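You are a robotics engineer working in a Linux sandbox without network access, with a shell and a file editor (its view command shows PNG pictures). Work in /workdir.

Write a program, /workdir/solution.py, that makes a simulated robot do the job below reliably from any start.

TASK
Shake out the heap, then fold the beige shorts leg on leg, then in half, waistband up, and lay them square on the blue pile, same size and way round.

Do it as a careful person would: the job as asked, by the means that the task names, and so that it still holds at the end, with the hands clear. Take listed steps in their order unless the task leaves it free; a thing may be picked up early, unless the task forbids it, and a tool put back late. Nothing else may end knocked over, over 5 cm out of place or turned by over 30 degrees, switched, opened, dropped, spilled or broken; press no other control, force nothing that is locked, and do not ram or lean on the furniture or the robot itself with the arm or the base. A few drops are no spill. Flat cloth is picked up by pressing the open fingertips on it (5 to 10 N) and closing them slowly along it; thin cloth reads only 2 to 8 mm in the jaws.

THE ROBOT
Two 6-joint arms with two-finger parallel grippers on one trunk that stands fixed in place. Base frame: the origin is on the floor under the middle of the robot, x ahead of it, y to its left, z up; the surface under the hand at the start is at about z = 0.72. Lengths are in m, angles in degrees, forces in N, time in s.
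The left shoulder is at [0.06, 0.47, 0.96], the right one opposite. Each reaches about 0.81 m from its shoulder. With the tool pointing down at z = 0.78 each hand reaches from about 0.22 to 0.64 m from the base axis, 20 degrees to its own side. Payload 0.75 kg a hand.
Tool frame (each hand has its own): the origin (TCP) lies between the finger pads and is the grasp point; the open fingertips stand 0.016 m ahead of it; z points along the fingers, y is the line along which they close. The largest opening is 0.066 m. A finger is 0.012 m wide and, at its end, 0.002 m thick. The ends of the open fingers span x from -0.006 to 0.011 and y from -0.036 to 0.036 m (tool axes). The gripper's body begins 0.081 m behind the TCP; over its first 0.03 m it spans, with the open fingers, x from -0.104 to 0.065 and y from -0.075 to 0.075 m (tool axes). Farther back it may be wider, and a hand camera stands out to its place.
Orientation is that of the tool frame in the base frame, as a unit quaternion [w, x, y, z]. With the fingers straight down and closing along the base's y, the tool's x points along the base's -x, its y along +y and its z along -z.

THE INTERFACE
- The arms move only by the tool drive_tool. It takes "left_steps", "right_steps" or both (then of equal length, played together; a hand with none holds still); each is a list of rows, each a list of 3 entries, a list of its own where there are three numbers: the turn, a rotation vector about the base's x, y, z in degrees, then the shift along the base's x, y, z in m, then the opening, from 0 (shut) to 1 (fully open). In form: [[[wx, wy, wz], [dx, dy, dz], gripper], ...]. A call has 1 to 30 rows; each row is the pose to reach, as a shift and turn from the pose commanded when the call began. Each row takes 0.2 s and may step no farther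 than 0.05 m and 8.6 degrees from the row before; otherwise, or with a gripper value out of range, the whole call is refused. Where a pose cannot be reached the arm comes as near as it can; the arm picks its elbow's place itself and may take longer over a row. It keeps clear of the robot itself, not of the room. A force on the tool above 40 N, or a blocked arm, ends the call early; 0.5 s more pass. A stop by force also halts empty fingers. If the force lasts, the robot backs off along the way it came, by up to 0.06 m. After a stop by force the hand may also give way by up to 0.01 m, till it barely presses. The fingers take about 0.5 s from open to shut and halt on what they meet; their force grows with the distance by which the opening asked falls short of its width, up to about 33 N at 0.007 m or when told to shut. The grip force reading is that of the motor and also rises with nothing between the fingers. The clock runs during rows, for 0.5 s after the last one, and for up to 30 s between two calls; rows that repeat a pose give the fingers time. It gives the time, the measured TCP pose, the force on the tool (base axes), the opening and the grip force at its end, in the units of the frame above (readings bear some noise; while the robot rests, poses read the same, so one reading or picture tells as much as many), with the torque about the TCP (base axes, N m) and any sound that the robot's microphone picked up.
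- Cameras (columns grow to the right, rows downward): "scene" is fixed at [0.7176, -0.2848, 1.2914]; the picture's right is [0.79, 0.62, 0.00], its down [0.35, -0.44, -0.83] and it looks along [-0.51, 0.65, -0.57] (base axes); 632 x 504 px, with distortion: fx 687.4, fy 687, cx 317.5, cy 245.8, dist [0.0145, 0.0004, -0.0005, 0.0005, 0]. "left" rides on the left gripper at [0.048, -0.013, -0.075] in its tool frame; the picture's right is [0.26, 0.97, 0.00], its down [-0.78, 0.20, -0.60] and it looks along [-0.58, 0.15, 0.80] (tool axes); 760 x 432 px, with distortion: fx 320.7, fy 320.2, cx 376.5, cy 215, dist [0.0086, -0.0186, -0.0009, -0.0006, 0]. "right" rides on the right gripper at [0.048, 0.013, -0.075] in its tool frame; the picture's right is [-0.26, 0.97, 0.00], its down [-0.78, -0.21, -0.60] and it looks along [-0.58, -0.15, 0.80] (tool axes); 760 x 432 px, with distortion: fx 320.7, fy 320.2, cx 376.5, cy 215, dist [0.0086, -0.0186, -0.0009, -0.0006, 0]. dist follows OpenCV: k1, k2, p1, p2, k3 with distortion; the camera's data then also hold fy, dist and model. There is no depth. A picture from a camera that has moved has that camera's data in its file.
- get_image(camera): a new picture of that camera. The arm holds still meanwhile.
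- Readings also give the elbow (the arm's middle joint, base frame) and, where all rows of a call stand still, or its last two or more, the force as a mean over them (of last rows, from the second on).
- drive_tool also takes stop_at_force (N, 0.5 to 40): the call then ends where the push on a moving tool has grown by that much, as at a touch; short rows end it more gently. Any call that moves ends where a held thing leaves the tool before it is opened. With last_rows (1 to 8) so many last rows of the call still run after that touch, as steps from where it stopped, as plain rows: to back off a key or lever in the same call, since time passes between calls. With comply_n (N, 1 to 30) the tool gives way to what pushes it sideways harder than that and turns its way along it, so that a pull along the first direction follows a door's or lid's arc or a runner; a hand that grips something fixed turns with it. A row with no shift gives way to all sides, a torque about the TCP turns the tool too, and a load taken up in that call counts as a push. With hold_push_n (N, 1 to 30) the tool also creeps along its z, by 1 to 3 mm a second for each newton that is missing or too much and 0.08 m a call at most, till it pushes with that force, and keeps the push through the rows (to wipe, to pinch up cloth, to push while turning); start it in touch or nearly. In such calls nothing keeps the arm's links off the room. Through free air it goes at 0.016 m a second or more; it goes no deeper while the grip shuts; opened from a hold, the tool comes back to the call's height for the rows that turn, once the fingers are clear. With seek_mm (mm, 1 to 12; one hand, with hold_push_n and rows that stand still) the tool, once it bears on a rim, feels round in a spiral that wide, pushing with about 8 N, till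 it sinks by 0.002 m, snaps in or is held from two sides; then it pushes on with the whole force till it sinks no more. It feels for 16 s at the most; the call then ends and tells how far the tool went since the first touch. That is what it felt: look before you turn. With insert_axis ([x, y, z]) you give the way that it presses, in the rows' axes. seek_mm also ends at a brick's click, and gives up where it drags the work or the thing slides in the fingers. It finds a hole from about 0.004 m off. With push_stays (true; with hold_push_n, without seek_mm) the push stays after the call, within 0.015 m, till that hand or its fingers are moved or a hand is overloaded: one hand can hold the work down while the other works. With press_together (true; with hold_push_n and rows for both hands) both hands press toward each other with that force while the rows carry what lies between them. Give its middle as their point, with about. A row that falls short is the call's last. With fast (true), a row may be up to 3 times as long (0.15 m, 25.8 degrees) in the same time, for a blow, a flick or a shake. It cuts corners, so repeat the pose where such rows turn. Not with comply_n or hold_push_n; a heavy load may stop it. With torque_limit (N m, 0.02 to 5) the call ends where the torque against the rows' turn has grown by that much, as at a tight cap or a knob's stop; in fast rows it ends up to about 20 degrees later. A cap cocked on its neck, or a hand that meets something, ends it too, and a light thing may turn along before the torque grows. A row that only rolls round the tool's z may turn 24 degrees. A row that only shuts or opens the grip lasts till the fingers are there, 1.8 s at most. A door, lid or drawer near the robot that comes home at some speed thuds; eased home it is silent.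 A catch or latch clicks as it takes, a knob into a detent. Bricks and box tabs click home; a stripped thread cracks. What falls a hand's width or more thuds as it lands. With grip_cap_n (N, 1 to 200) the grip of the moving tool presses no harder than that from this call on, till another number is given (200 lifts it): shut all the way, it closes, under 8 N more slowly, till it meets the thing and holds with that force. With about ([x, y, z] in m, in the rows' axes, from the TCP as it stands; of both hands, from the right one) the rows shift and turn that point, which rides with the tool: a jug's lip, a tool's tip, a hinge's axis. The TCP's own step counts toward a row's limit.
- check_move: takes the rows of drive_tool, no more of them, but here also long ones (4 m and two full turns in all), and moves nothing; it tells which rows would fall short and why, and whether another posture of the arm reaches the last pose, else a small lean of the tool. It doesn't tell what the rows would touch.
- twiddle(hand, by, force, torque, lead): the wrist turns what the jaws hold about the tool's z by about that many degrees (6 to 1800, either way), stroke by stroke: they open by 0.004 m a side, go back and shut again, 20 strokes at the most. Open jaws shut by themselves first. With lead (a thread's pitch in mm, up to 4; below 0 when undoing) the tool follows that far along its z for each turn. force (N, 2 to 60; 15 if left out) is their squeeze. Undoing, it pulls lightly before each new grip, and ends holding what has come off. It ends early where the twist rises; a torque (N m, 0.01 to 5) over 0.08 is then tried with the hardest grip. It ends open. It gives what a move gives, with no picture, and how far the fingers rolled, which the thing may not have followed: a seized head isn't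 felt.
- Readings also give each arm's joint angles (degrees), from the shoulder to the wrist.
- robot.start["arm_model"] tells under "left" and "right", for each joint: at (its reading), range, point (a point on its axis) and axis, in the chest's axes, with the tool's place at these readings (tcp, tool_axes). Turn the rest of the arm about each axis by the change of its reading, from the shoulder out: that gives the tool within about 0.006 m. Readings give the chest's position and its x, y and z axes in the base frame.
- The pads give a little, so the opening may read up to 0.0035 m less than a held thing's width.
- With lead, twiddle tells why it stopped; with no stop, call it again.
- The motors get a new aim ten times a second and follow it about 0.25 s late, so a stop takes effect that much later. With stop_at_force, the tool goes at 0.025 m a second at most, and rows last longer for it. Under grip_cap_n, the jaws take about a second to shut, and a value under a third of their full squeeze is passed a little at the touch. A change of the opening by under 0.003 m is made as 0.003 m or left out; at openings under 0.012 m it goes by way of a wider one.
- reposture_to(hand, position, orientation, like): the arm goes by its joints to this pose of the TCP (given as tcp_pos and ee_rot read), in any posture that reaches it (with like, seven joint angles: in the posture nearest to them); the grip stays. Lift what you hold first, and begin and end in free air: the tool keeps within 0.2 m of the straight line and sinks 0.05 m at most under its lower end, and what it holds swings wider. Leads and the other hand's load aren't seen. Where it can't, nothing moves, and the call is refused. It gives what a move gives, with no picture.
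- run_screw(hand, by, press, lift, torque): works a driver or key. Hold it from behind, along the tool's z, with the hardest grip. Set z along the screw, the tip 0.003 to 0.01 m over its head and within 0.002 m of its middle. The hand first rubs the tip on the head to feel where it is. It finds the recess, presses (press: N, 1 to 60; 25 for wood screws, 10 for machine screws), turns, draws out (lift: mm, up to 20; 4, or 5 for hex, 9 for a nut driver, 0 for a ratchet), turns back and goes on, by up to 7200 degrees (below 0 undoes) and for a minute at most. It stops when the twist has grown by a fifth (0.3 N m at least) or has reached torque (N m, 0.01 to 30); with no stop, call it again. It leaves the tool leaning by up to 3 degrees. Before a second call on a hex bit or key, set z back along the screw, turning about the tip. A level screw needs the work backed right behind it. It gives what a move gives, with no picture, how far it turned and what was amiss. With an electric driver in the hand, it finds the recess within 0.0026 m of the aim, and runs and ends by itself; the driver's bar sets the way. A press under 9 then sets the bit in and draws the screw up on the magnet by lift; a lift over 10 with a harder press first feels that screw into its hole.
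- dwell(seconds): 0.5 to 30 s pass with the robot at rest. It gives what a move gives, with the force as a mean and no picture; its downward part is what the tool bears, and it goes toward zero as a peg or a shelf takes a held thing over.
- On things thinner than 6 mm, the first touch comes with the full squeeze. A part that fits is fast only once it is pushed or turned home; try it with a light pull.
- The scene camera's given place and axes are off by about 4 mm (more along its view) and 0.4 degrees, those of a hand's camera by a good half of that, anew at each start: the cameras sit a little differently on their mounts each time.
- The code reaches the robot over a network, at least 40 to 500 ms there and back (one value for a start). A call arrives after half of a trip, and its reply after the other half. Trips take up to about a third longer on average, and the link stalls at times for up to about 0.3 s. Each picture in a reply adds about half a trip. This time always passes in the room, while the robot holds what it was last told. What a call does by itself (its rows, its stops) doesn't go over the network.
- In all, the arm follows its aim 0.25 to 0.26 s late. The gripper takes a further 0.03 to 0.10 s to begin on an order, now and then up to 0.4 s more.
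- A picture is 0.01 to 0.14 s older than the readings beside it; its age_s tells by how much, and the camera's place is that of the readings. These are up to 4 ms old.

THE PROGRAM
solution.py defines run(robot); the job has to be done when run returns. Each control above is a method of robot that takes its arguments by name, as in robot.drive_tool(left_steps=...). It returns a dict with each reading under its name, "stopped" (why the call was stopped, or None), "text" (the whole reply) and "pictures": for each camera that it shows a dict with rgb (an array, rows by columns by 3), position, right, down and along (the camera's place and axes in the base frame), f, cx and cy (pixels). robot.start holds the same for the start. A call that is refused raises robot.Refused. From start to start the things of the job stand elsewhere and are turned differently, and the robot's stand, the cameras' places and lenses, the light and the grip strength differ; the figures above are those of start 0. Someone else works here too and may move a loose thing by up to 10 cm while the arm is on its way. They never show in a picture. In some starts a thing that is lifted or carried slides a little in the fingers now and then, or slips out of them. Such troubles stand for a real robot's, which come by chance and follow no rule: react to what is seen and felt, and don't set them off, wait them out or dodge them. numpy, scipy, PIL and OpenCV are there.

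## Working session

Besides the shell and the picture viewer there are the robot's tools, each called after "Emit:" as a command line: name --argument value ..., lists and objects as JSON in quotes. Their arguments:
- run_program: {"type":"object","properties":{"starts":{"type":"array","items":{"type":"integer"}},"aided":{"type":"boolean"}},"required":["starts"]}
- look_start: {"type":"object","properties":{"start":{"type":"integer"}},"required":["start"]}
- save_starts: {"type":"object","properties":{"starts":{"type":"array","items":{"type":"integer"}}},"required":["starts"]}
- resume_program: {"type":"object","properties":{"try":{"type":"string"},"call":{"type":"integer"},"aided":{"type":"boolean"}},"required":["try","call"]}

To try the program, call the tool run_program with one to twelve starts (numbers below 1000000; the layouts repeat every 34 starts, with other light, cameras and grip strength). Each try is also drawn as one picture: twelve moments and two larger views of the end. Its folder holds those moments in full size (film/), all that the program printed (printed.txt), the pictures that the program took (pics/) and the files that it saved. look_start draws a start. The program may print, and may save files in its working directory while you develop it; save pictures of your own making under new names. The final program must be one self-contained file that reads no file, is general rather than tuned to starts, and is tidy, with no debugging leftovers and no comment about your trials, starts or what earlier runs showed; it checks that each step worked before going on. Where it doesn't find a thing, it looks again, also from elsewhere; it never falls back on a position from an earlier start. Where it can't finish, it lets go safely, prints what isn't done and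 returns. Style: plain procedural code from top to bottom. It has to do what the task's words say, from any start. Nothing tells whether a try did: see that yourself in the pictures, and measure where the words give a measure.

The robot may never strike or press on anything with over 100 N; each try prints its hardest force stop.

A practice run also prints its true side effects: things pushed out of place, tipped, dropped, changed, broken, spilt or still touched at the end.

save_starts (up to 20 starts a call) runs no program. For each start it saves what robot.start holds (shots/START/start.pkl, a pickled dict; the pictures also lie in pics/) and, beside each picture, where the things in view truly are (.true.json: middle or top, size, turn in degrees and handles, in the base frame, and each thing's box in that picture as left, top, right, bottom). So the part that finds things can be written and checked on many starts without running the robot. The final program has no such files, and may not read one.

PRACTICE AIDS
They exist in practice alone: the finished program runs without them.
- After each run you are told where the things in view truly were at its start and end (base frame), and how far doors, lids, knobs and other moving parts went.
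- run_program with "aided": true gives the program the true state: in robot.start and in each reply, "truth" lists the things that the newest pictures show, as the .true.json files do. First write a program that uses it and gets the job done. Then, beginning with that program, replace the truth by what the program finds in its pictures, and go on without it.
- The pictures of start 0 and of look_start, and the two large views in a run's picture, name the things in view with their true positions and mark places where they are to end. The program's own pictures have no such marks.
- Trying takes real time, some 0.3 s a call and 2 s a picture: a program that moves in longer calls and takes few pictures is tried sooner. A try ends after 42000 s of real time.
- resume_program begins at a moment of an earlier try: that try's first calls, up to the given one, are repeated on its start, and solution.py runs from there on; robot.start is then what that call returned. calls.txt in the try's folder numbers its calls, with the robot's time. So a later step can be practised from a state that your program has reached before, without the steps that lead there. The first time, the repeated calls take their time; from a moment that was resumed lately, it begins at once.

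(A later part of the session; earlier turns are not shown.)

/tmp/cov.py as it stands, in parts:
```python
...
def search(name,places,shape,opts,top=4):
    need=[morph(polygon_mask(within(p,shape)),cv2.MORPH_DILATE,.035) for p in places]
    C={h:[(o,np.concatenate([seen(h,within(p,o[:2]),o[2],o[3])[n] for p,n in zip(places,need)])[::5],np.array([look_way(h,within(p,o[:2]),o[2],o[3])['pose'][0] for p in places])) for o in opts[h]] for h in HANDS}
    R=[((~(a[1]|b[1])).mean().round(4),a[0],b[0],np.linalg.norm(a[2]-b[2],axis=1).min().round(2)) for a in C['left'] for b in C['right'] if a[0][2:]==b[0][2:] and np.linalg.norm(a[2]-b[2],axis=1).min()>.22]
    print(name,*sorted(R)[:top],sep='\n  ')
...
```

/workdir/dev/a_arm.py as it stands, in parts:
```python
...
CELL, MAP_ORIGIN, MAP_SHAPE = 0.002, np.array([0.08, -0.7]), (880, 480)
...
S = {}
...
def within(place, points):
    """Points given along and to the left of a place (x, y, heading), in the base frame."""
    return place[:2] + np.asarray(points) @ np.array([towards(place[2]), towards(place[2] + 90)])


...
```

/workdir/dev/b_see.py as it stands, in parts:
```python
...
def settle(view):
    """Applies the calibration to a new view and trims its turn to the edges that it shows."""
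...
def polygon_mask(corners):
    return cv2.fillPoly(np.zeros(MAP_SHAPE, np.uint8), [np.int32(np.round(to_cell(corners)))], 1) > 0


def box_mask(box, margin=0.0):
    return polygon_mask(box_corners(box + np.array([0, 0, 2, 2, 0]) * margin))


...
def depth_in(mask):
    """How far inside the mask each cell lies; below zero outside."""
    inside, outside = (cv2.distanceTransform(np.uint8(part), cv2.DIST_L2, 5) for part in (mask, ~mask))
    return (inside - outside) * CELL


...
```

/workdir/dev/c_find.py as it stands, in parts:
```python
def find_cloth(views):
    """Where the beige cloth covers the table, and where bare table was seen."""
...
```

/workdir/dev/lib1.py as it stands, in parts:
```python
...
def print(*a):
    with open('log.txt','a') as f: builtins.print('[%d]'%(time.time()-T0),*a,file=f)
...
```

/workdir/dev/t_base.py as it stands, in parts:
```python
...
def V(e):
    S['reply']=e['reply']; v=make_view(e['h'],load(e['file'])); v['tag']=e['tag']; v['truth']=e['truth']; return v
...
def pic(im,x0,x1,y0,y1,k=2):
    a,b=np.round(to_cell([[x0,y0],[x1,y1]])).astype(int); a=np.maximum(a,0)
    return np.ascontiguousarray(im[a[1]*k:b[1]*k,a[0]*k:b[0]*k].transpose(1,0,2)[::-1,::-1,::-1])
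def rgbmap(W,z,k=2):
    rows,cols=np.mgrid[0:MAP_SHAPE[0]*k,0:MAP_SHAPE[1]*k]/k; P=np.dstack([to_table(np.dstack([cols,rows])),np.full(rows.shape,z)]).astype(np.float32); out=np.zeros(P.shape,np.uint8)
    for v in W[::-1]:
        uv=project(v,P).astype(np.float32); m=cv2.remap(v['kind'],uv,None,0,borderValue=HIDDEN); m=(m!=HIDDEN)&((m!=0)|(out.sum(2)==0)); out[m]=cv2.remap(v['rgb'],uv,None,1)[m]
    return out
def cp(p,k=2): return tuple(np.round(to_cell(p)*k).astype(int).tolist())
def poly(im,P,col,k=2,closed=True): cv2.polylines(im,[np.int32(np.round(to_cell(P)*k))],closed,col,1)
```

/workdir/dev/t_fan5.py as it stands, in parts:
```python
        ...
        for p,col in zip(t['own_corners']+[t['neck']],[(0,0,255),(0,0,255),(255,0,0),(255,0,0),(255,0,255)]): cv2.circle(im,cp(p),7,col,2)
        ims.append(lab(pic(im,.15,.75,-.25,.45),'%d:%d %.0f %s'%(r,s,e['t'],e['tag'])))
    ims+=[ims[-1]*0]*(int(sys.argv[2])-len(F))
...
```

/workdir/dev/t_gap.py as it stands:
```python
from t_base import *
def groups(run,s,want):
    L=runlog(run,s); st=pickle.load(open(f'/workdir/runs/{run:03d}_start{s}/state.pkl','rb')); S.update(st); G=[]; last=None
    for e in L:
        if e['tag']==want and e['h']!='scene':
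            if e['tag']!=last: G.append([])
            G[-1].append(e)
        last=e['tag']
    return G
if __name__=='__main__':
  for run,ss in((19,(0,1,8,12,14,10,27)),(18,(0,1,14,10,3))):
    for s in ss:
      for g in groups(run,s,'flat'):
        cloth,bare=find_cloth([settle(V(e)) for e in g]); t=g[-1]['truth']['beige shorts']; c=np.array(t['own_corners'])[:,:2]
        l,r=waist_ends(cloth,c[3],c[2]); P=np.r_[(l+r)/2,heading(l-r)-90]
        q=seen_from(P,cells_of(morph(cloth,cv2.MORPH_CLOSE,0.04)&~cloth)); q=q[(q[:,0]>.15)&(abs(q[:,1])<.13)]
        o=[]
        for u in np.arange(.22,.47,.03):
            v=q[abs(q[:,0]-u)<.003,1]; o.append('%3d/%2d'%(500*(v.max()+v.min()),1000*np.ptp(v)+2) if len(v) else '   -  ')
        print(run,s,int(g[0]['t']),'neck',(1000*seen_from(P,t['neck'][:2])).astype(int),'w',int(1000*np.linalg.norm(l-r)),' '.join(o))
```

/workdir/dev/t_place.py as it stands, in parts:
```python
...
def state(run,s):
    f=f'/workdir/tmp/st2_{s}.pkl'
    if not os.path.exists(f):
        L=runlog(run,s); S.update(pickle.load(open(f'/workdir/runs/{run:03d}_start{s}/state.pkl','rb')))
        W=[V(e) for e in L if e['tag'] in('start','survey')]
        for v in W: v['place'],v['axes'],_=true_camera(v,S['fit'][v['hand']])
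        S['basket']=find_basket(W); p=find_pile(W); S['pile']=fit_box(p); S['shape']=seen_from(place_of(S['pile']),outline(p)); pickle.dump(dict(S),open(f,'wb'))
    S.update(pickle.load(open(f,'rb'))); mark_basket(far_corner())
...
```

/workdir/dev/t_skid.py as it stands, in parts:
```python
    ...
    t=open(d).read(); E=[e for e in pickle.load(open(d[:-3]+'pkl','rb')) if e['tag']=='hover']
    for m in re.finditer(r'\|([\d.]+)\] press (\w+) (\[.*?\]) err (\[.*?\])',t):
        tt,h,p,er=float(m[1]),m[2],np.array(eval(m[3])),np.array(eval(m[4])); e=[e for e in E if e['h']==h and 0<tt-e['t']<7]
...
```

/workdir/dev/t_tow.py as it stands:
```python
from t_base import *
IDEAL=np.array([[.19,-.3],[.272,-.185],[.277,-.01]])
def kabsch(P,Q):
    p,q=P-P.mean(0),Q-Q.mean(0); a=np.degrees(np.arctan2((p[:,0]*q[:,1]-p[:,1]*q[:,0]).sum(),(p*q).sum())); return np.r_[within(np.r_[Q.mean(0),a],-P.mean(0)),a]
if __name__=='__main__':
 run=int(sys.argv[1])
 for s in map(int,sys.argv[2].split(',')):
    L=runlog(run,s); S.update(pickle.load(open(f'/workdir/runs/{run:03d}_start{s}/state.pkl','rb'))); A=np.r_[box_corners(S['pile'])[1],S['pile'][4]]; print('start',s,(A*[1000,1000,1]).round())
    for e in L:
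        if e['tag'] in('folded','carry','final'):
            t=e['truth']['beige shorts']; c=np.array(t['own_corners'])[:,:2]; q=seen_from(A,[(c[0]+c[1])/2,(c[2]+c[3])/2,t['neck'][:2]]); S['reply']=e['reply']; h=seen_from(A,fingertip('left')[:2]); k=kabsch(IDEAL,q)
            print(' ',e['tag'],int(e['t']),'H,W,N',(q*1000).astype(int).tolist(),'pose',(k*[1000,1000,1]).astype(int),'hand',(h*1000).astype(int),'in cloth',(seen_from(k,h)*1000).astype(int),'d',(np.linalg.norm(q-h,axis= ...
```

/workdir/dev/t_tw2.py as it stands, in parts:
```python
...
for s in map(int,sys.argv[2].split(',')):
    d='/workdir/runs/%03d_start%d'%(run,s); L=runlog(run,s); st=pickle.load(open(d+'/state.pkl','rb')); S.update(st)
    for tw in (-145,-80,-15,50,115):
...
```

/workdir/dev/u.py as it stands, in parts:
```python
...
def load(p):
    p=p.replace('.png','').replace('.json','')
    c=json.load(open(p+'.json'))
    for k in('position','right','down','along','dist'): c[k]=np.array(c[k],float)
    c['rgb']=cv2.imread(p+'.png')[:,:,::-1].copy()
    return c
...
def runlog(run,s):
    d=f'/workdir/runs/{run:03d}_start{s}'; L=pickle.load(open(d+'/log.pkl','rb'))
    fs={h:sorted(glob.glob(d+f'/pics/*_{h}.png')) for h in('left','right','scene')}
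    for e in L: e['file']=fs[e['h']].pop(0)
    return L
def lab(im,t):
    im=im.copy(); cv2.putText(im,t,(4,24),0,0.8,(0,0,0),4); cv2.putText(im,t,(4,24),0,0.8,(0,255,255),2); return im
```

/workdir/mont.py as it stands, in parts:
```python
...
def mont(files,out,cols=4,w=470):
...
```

View /workdir/tmp/a.png

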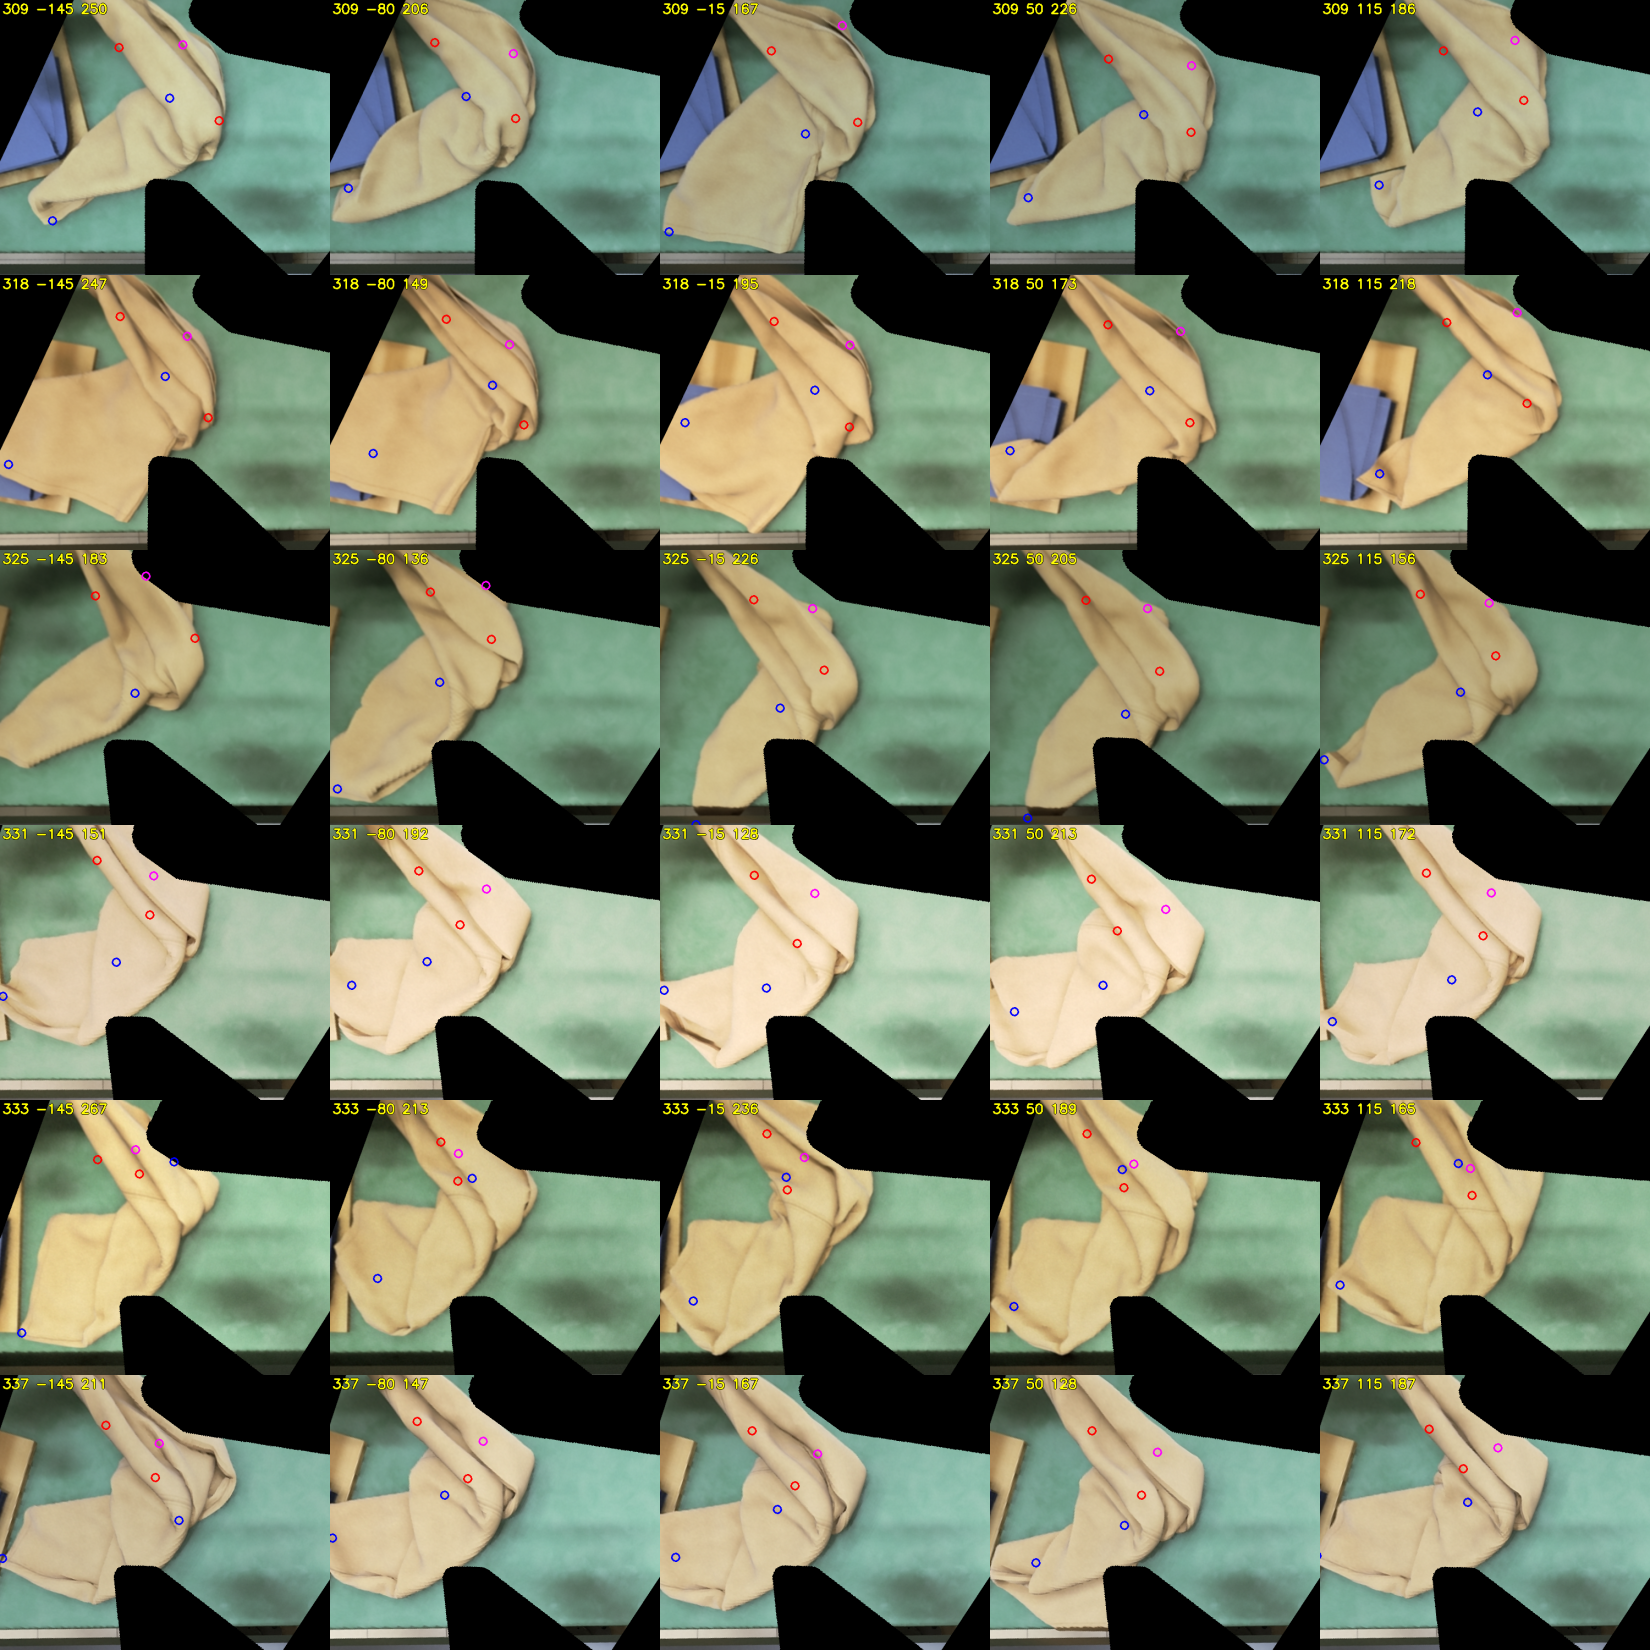

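```bash
cd /workdir/dev; cat > t_mf.py <<'E'
from t_base import *
import re
from multiprocessing import Pool
def one(d):
    out=[]
    try:
        run,s=map(int,re.findall(r'(\d+)_start(\d+)',d)[0]); L=runlog(run,s); st=pickle.load(open(d+'/state.pkl','rb')); S.update(st); txt=open(d+'/log.txt').read()
    except Exception as x: return out
    if 'shape' not in st: return out
    S['clutter']=np.zeros(MAP_SHAPE,bool)
    for m in re.finditer(r'\|([\d.]+)\] folded (\[.*?\])',txt):
        e=min((e for e in L if e['tag']=='folded' and e['h']=='right'),key=lambda e:abs(e['t']-float(m[1])),default=None)
        if e is None: continue
        place=np.array(eval(m[2])); v=settle(V(e)); cloth=find_cloth([v])[0]
        if cloth is None: continue
        hand=np.r_[e['reply']['left_tcp_pos'][:2],place[2]]
        behind=box_mask(np.r_[within(hand,(0,.1)),.28,.4,place[2]])
        t=e['truth']['beige shorts']; c=np.array(t['own_corners'])[:,:2]
        inside=polygon_mask(within(place,S['shape'])); cnt=~(box_mask(S['fit']['board'],.03)|behind)
        o=-depth_in(inside)[cloth&cnt].min(initial=0); i=-depth_in(cloth)[inside&cnt].min(initial=0)
        x=((cloth^inside)&cnt).sum()*CELL**2*1e4
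        im=rgbmap([v],.73); poly(im,within(place,S['shape']),(255,0,0))
        for k,p in enumerate(t['own_corners']): cv2.circle(im,cp(p),5,[(255,255,0),(0,255,255),(255,0,0),(255,0,255)][k],2)
        cx,cy=place[:2]; im=cv2.resize(pic(np.pad(im,((0,200),(0,200),(0,0))),cx-.24,cx+.24,cy-.24,cy+.24),(480,480))
        out.append((max(o,i),o,i,x,np.linalg.norm(c[0]-c[1]),np.linalg.norm(c[2]-c[3]),'%d:%d@%d'%(run,s,e['t']),im))
    return out
R=sum(Pool(4).map(one,sorted(sum((glob.glob('/workdir/runs/%s_start*'%r) for r in sys.argv[1].split(',')),[]))),[])
R.sort(key=lambda r:-r[0]); ims=[]
for r in R[:28]: print(r[6].ljust(12),'out %.0f in %.0f xor %.0f hem %.0f W %.0f'%(r[1]*1000,r[2]*1000,r[3],r[4]*1000,r[5]*1000))
print(len(R),'rest: max xor',max([r[3] for r in R[28:]],default=0),'max hem',max([r[4] for r in R[28:]],default=0))
mont([lab(r[7],'%s %.0f'%(r[6],r[0]*1000)) for r in R[:15]],'/workdir/tmp/a.png',5,380)
E
python3 t_mf.py 026,027,028,029,030
```

```text
30:264@262   out 70 in 32 xor 146 hem 241 W 149
30:264@237   out 59 in 30 xor 121 hem 207 W 132
29:5@227     out 48 in 16 xor 78 hem 176 W 178
30:259@230   out 17 in 42 xor 86 hem 82 W 12
29:5@253     out 35 in 16 xor 66 hem 180 W 170
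29:8@253     out 22 in 33 xor 54 hem 60 W 11
30:243@267   out 14 in 32 xor 47 hem 34 W 2
29:12@213    out 30 in 30 xor 55 hem 47 W 17
29:5@506     out 14 in 30 xor 57 hem 86 W 44
28:205@185   out 28 in 12 xor 55 hem 44 W 15
29:6@263     out 18 in 27 xor 67 hem 143 W 29
30:240@225   out 25 in 16 xor 40 hem 43 W 18
28:206@471   out 17 in 23 xor 59 hem 72 W 25
28:211@264   out 16 in 23 xor 58 hem 87 W 20
28:224@244   out 23 in 8 xor 45 hem 41 W 29
30:254@235   out 23 in 7 xor 63 hem 58 W 39
28:233@273   out 22 in 14 xor 58 hem 27 W 37
29:8@277     out 17 in 22 xor 43 hem 49 W 13
30:253@194   out 22 in 6 xor 40 hem 37 W 24
30:247@213   out 16 in 21 xor 44 hem 47 W 13
30:271@199   out 20 in 13 xor 60 hem 44 W 12
28:206@217   out 20 in 20 xor 60 hem 101 W 30
30:262@191   out 13 in 20 xor 59 hem 40 W 17
30:242@198   out 14 in 20 xor 47 hem 38 W 8
29:12@189    out 19 in 18 xor 49 hem 51 W 11
30:252@202   out 17 in 19 xor 55 hem 56 W 7
28:204@259   out 17 in 18 xor 45 hem 84 W 29
28:207@250   out 18 in 8 xor 40 hem 70 W 15
35 rest: max xor 50.96 max hem 0.057628118136895654
```

View /workdir/tmp/a.png

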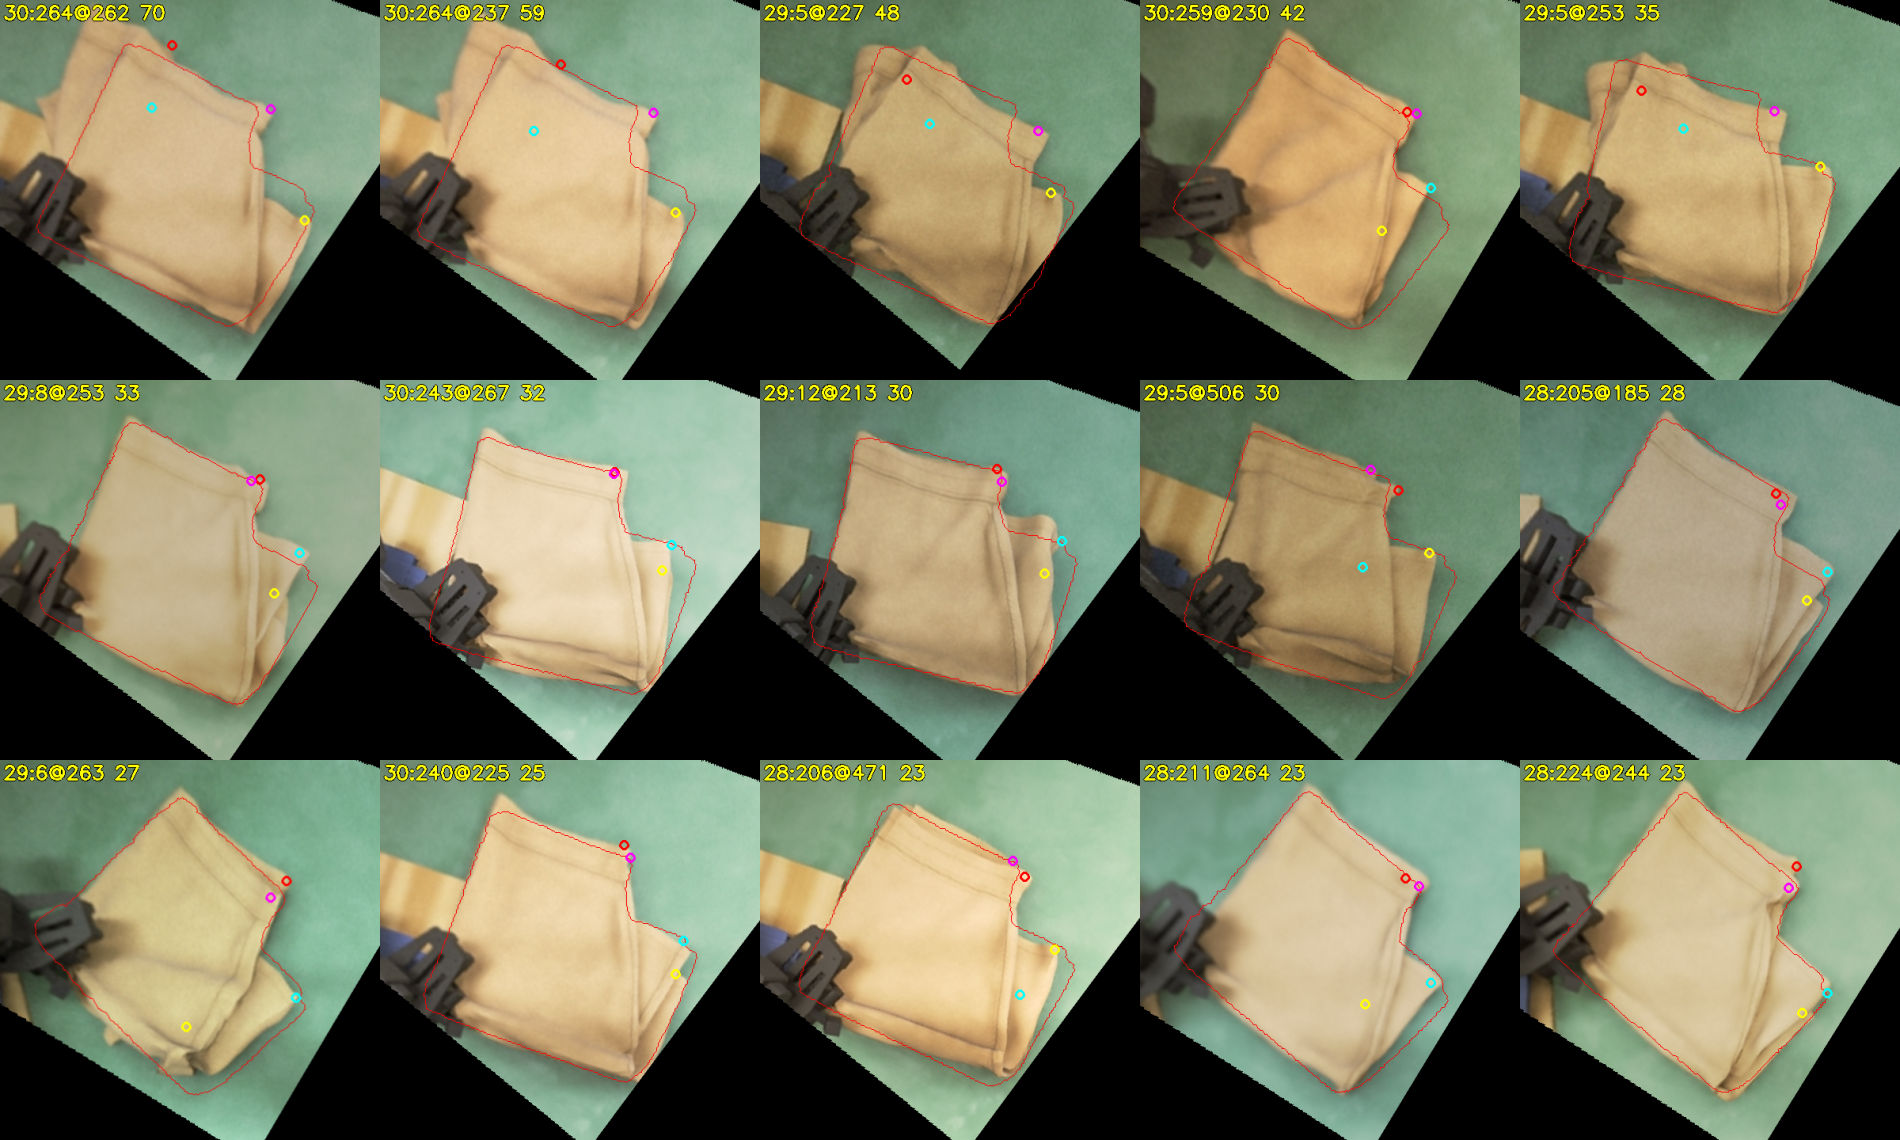

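```bash
cd /workdir/dev; cat t_size.py; python3 t_size.py 30 240,242,243,247,248,252,253,254,262,271 5 380; python3 - <<'E'
import pickle
P=pickle.load(open('/workdir/runs/030_start240/log.pkl','rb'))
e=[e for e in P if e['tag']=='end'][-1]
for k,v in e['truth'].items(): print(k,v)
E
```

```text
from t_tow import *
from t_gap import groups
run=int(sys.argv[1]); ims=[]
for s in map(int,sys.argv[2].split(',')):
    G=groups(run,s,'pile')
    if not G or not groups(run,s,'folded'): continue
    pile=find_pile([settle(V(e)) for e in G[-1]]); S['pile']=fit_box(pile); S['goal']=S['pile'][[0,1,4]]; S['shape']=seen_from(S['goal'],outline(pile)); A=seen_from(S['goal'],box_corners(S['pile'])[1]); out=[]
    for g in (groups(run,s,'folded') if 'E' not in sys.argv else [])+groups(run,s,'end')[-1:]:
        W=[settle(V(e)) for e in g]; t=g[-1]['truth']['beige shorts']; c=np.array(t['own_corners'])[:,:2]; k=kabsch(IDEAL+A,np.array([(c[0]+c[1])/2,(c[2]+c[3])/2,t['neck'][:2]])); tg=g[0]['tag']
        if tg=='end':
            guess=S['goal']; p=find_shape(W,guess,guess[:2],.3); m=blobs(morph((cloth_evidence(W,.772)>0)&box_mask(S['pile'],.05),cv2.MORPH_OPEN,.004))[0]; q=seen_from(S['goal'],outline(m)); b=g[-1]['truth'].get('folded blue shorts'); B=np.r_[b['centre'][:2],b['yaw']+90]; Q=seen_from(B,np.array(t['corners'])[:,:2])
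            out.append('E out n,r,f,l %s true %s'%((np.r_[-q.min(0),q.max(0)]*1000-[139,155]*2).round().astype(int).tolist(),(np.r_[-Q.min(0),Q.max(0)]*1000-[139,158]*2).round().astype(int).tolist()))
        else:
            h=fingertip('left')[:2]; a=k[2]-10; guess=np.r_[within(np.r_[h,a],-A-[.033,-.02]),a]; p=find_shape(W,guess,h,1); m=find_cloth(W)[0]; ln=outline(m); ln=ln[np.linalg.norm(ln-h,axis=1)>.13]; C=np.array(t['corners'])[:,:2]
            out.append('F %s true %s fill %.2f %.2f'%((np.ptp(seen_from(p,ln),axis=0)*1000).round(),(np.linalg.norm(C-np.roll(C,1,0),axis=1)*1000).round(),m[polygon_mask(within(p,S['shape']))].mean(),polygon_mask(within(p,S['shape']))[m].mean()))
        im=rgbmap(W,.772 if tg=='end' else .732); poly(im,within(p,S['shape']),(255,0,0)); poly(im,outline(m),(255,255,0)); poly(im,np.array(t['corners'])[:,:2],(0,255,255)); im=np.pad(im,((0,200),(0,200),(0,0))); ims.append(lab(cv2.resize(pic(im,p[0]-.24,p[0]+.24,p[1]-.24,p[1]+.24),(480,480)),str(s)))
    print(s,' | '.join(out).replace(', ',','))
mont(ims,'/workdir/tmp/a.png',int(sys.argv[3]),int(sys.argv[4]))
240 F [294. 312.] true [273. 179. 302. 254.] fill 0.94 0.95 | E out n,r,f,l [20,-9,-11,-9] true [10,-17,-2,-2]
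242 F [291. 302.] true [277. 198. 271. 239.] fill 0.94 0.96 | E out n,r,f,l [6,-4,-13,-13] true [-4,-25,-3,-3]
243 F [282. 299.] true [258. 268. 189. 259.] fill 0.86 0.96 | E out n,r,f,l [-11,-6,-10,-13] true [-30,-8,-4,4]
247 F [288. 305.] true [264. 191. 282. 232.] fill 0.95 0.94 | E out n,r,f,l [-13,-11,-11,-12] true [-18,-18,9,-1]
248 F [288. 313.] true [277. 202. 283. 219.] fill 0.92 0.95 | E out n,r,f,l [4,-8,-9,-9] true [-8,-10,3,-7]
252 F [288. 313.] true [278. 199. 285. 238.] fill 0.96 0.93 | E out n,r,f,l [-3,-6,-11,-12] true [-6,-19,-1,-9]
253 F [279. 327.] true [275. 183. 322. 226.] fill 0.97 0.95 | E out n,r,f,l [-13,-9,-11,-13] true [-16,-1,6,7]
254 F [296. 342.] true [252. 202. 334. 235.] fill 0.97 0.89 | E out n,r,f,l [-11,-8,-12,-13] true [-20,11,4,3]
262 F [288. 308.] true [248. 182. 300. 250.] fill 0.95 0.93 | E out n,r,f,l [-11,-9,-11,-13] true [-17,-2,-12,-4]
271 F [301. 326.] true [279. 197. 310. 231.] fill 0.95 0.92 | E out n,r,f,l [-1,-6,-11,-10] true [-3,0,1,1]
beige shorts {'name': 'beige shorts', 'centre': [0.435, 0.419, 0.771], 'corners': [[0.271, 0.315, 0.772], [0.442, 0.24, 0.767], [0.625, 0.493, 0.777], [0.343, 0.55, 0.777]], 'top_z': 0.795, 'own_corners': [[0.411, 0.243, 0.771], [0.452, 0.249, 0.765], [0.575, 0.328, 0.773], [0.554, 0.329, 0.791]], 'lies_open': 0.32, 'neck': [0.625, 0.493, 0.777]}
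work basket {'name': 'work basket', 'centre': [0.824, -0.444, 0.765], 'size': [0.29, 0.22, 0.09], 'yaw': 1.0, 'tilt': 0, 'foot_top_z': [0.72, 0.81]}
folded blue shorts {'name': 'folded blue shorts', 'centre': [0.447, 0.387, 0.752], 'size': [0.317, 0.278, 0.016], 'yaw': -108.0, 'tilt': 0, 'foot_top_z': [0.744, 0.76]}
pile board {'name': 'pile board', 'centre': [0.453, 0.39, 0.724], 'size': [0.34, 0.31, 0.008], 'yaw': -109.0, 'tilt': 0, 'foot_top_z': [0.72, 0.728]}
pressing cloth {'name': 'pressing cloth', 'centre': [0.594, 0.751, 0.744], 'corners': [[0.511, 0.719, 0.743], [0.731, 0.631, 0.721], [0.721, 0.771, 0.721], [0.52, 0.855, 0.731]], 'top_z': 0.793, 'own_corners': [[0.584, 0.73, 0.737], [0.52, 0.855, 0.731], [0.557, 0.838, 0.75], [0.732, 0.648, 0.721]], 'lies_open': 0.28}
```

View /workdir/tmp/a.png

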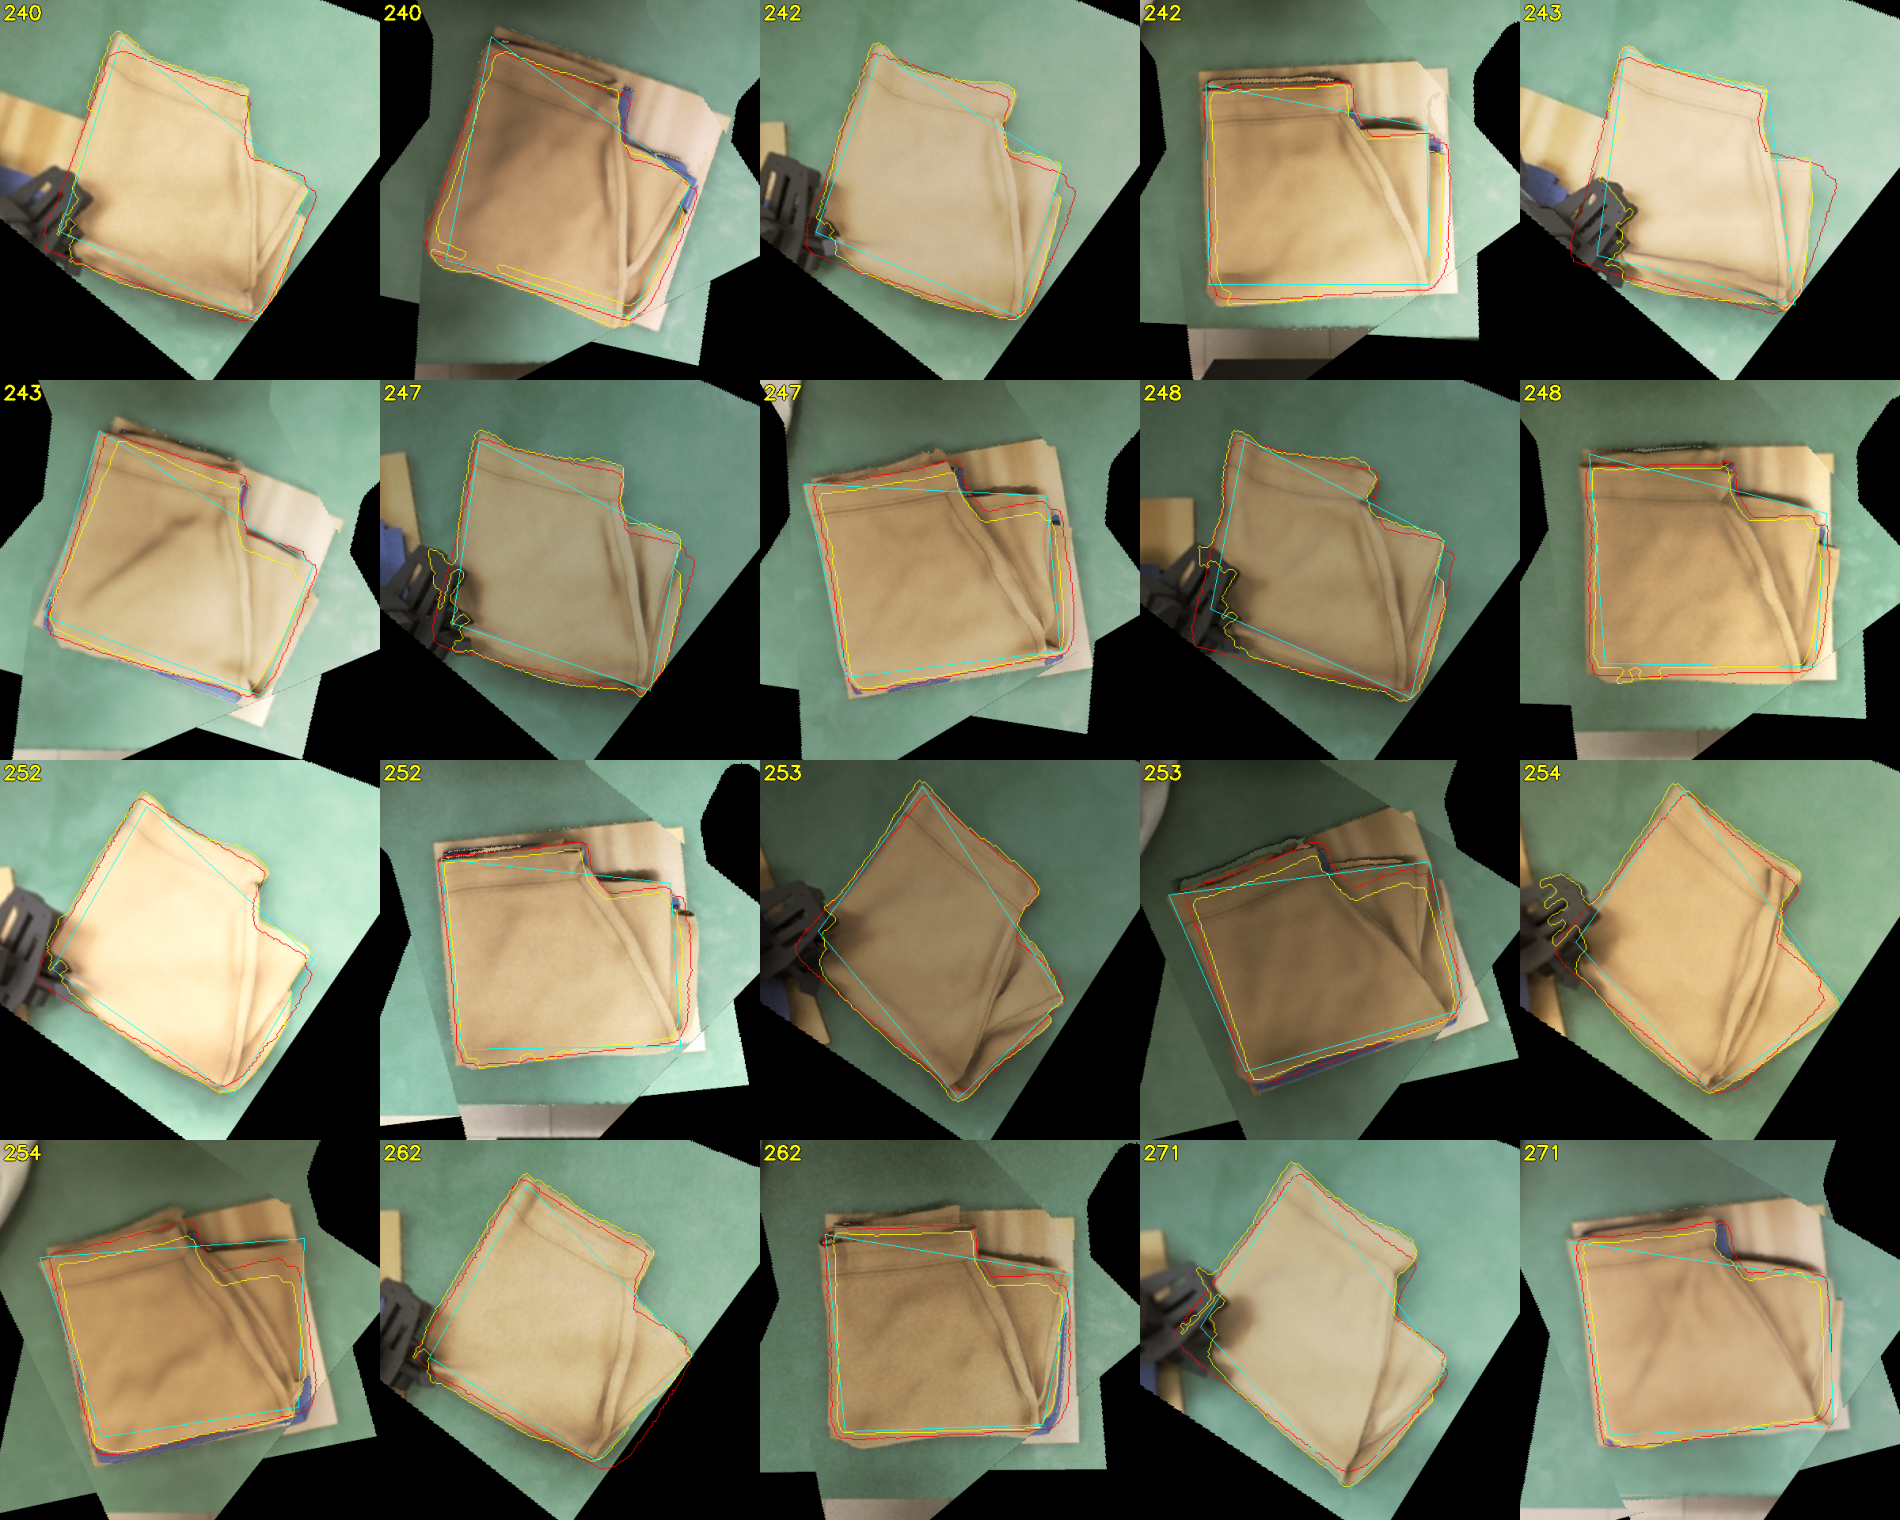

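```bash
cd /workdir/dev; cat > t_pd.py <<'E'
from t_base import *
import re
ims=[]; run=int(sys.argv[1])
for s in map(int,sys.argv[2].split(',')):
    d='/workdir/runs/%03d_start%d'%(run,s); L=runlog(run,s); st=pickle.load(open(d+'/state.pkl','rb')); S.update(st); txt=open(d+'/log.txt').read()
    t0=float(re.search(r'\|([\d.]+)\] PASS '+sys.argv[3],txt)[1]); F=[e for e in L if e['tag']=='heap' and e['t']>t0][:2]
    W=[settle(V(e)) for e in F]; im=rgbmap(W,.728); t=F[-1]['truth']['beige shorts']
    for p,col in zip(t['own_corners']+[t['neck']],[(0,0,255),(0,0,255),(255,0,0),(255,0,0),(255,0,255)]): cv2.circle(im,cp(p),7,col,2)
    m=re.search(r'\] press (\w+) (\[.*?\])',txt[txt.index('] PASS '+sys.argv[3]):])
    if m: cv2.drawMarker(im,cp(eval(m[2])),(255,255,255),0,14,2)
    ims.append(lab(pic(im,.15,.85,-.3,.4),'%d %.0f %s'%(s,F[0]['t'],m[1] if m else '')))
mont(ims,'/workdir/tmp/a.png',4,440)
E
python3 t_pd.py 32 307,309,314,318,324,325,329,331,333,334,336,337 2
```

```text
(no output)
```

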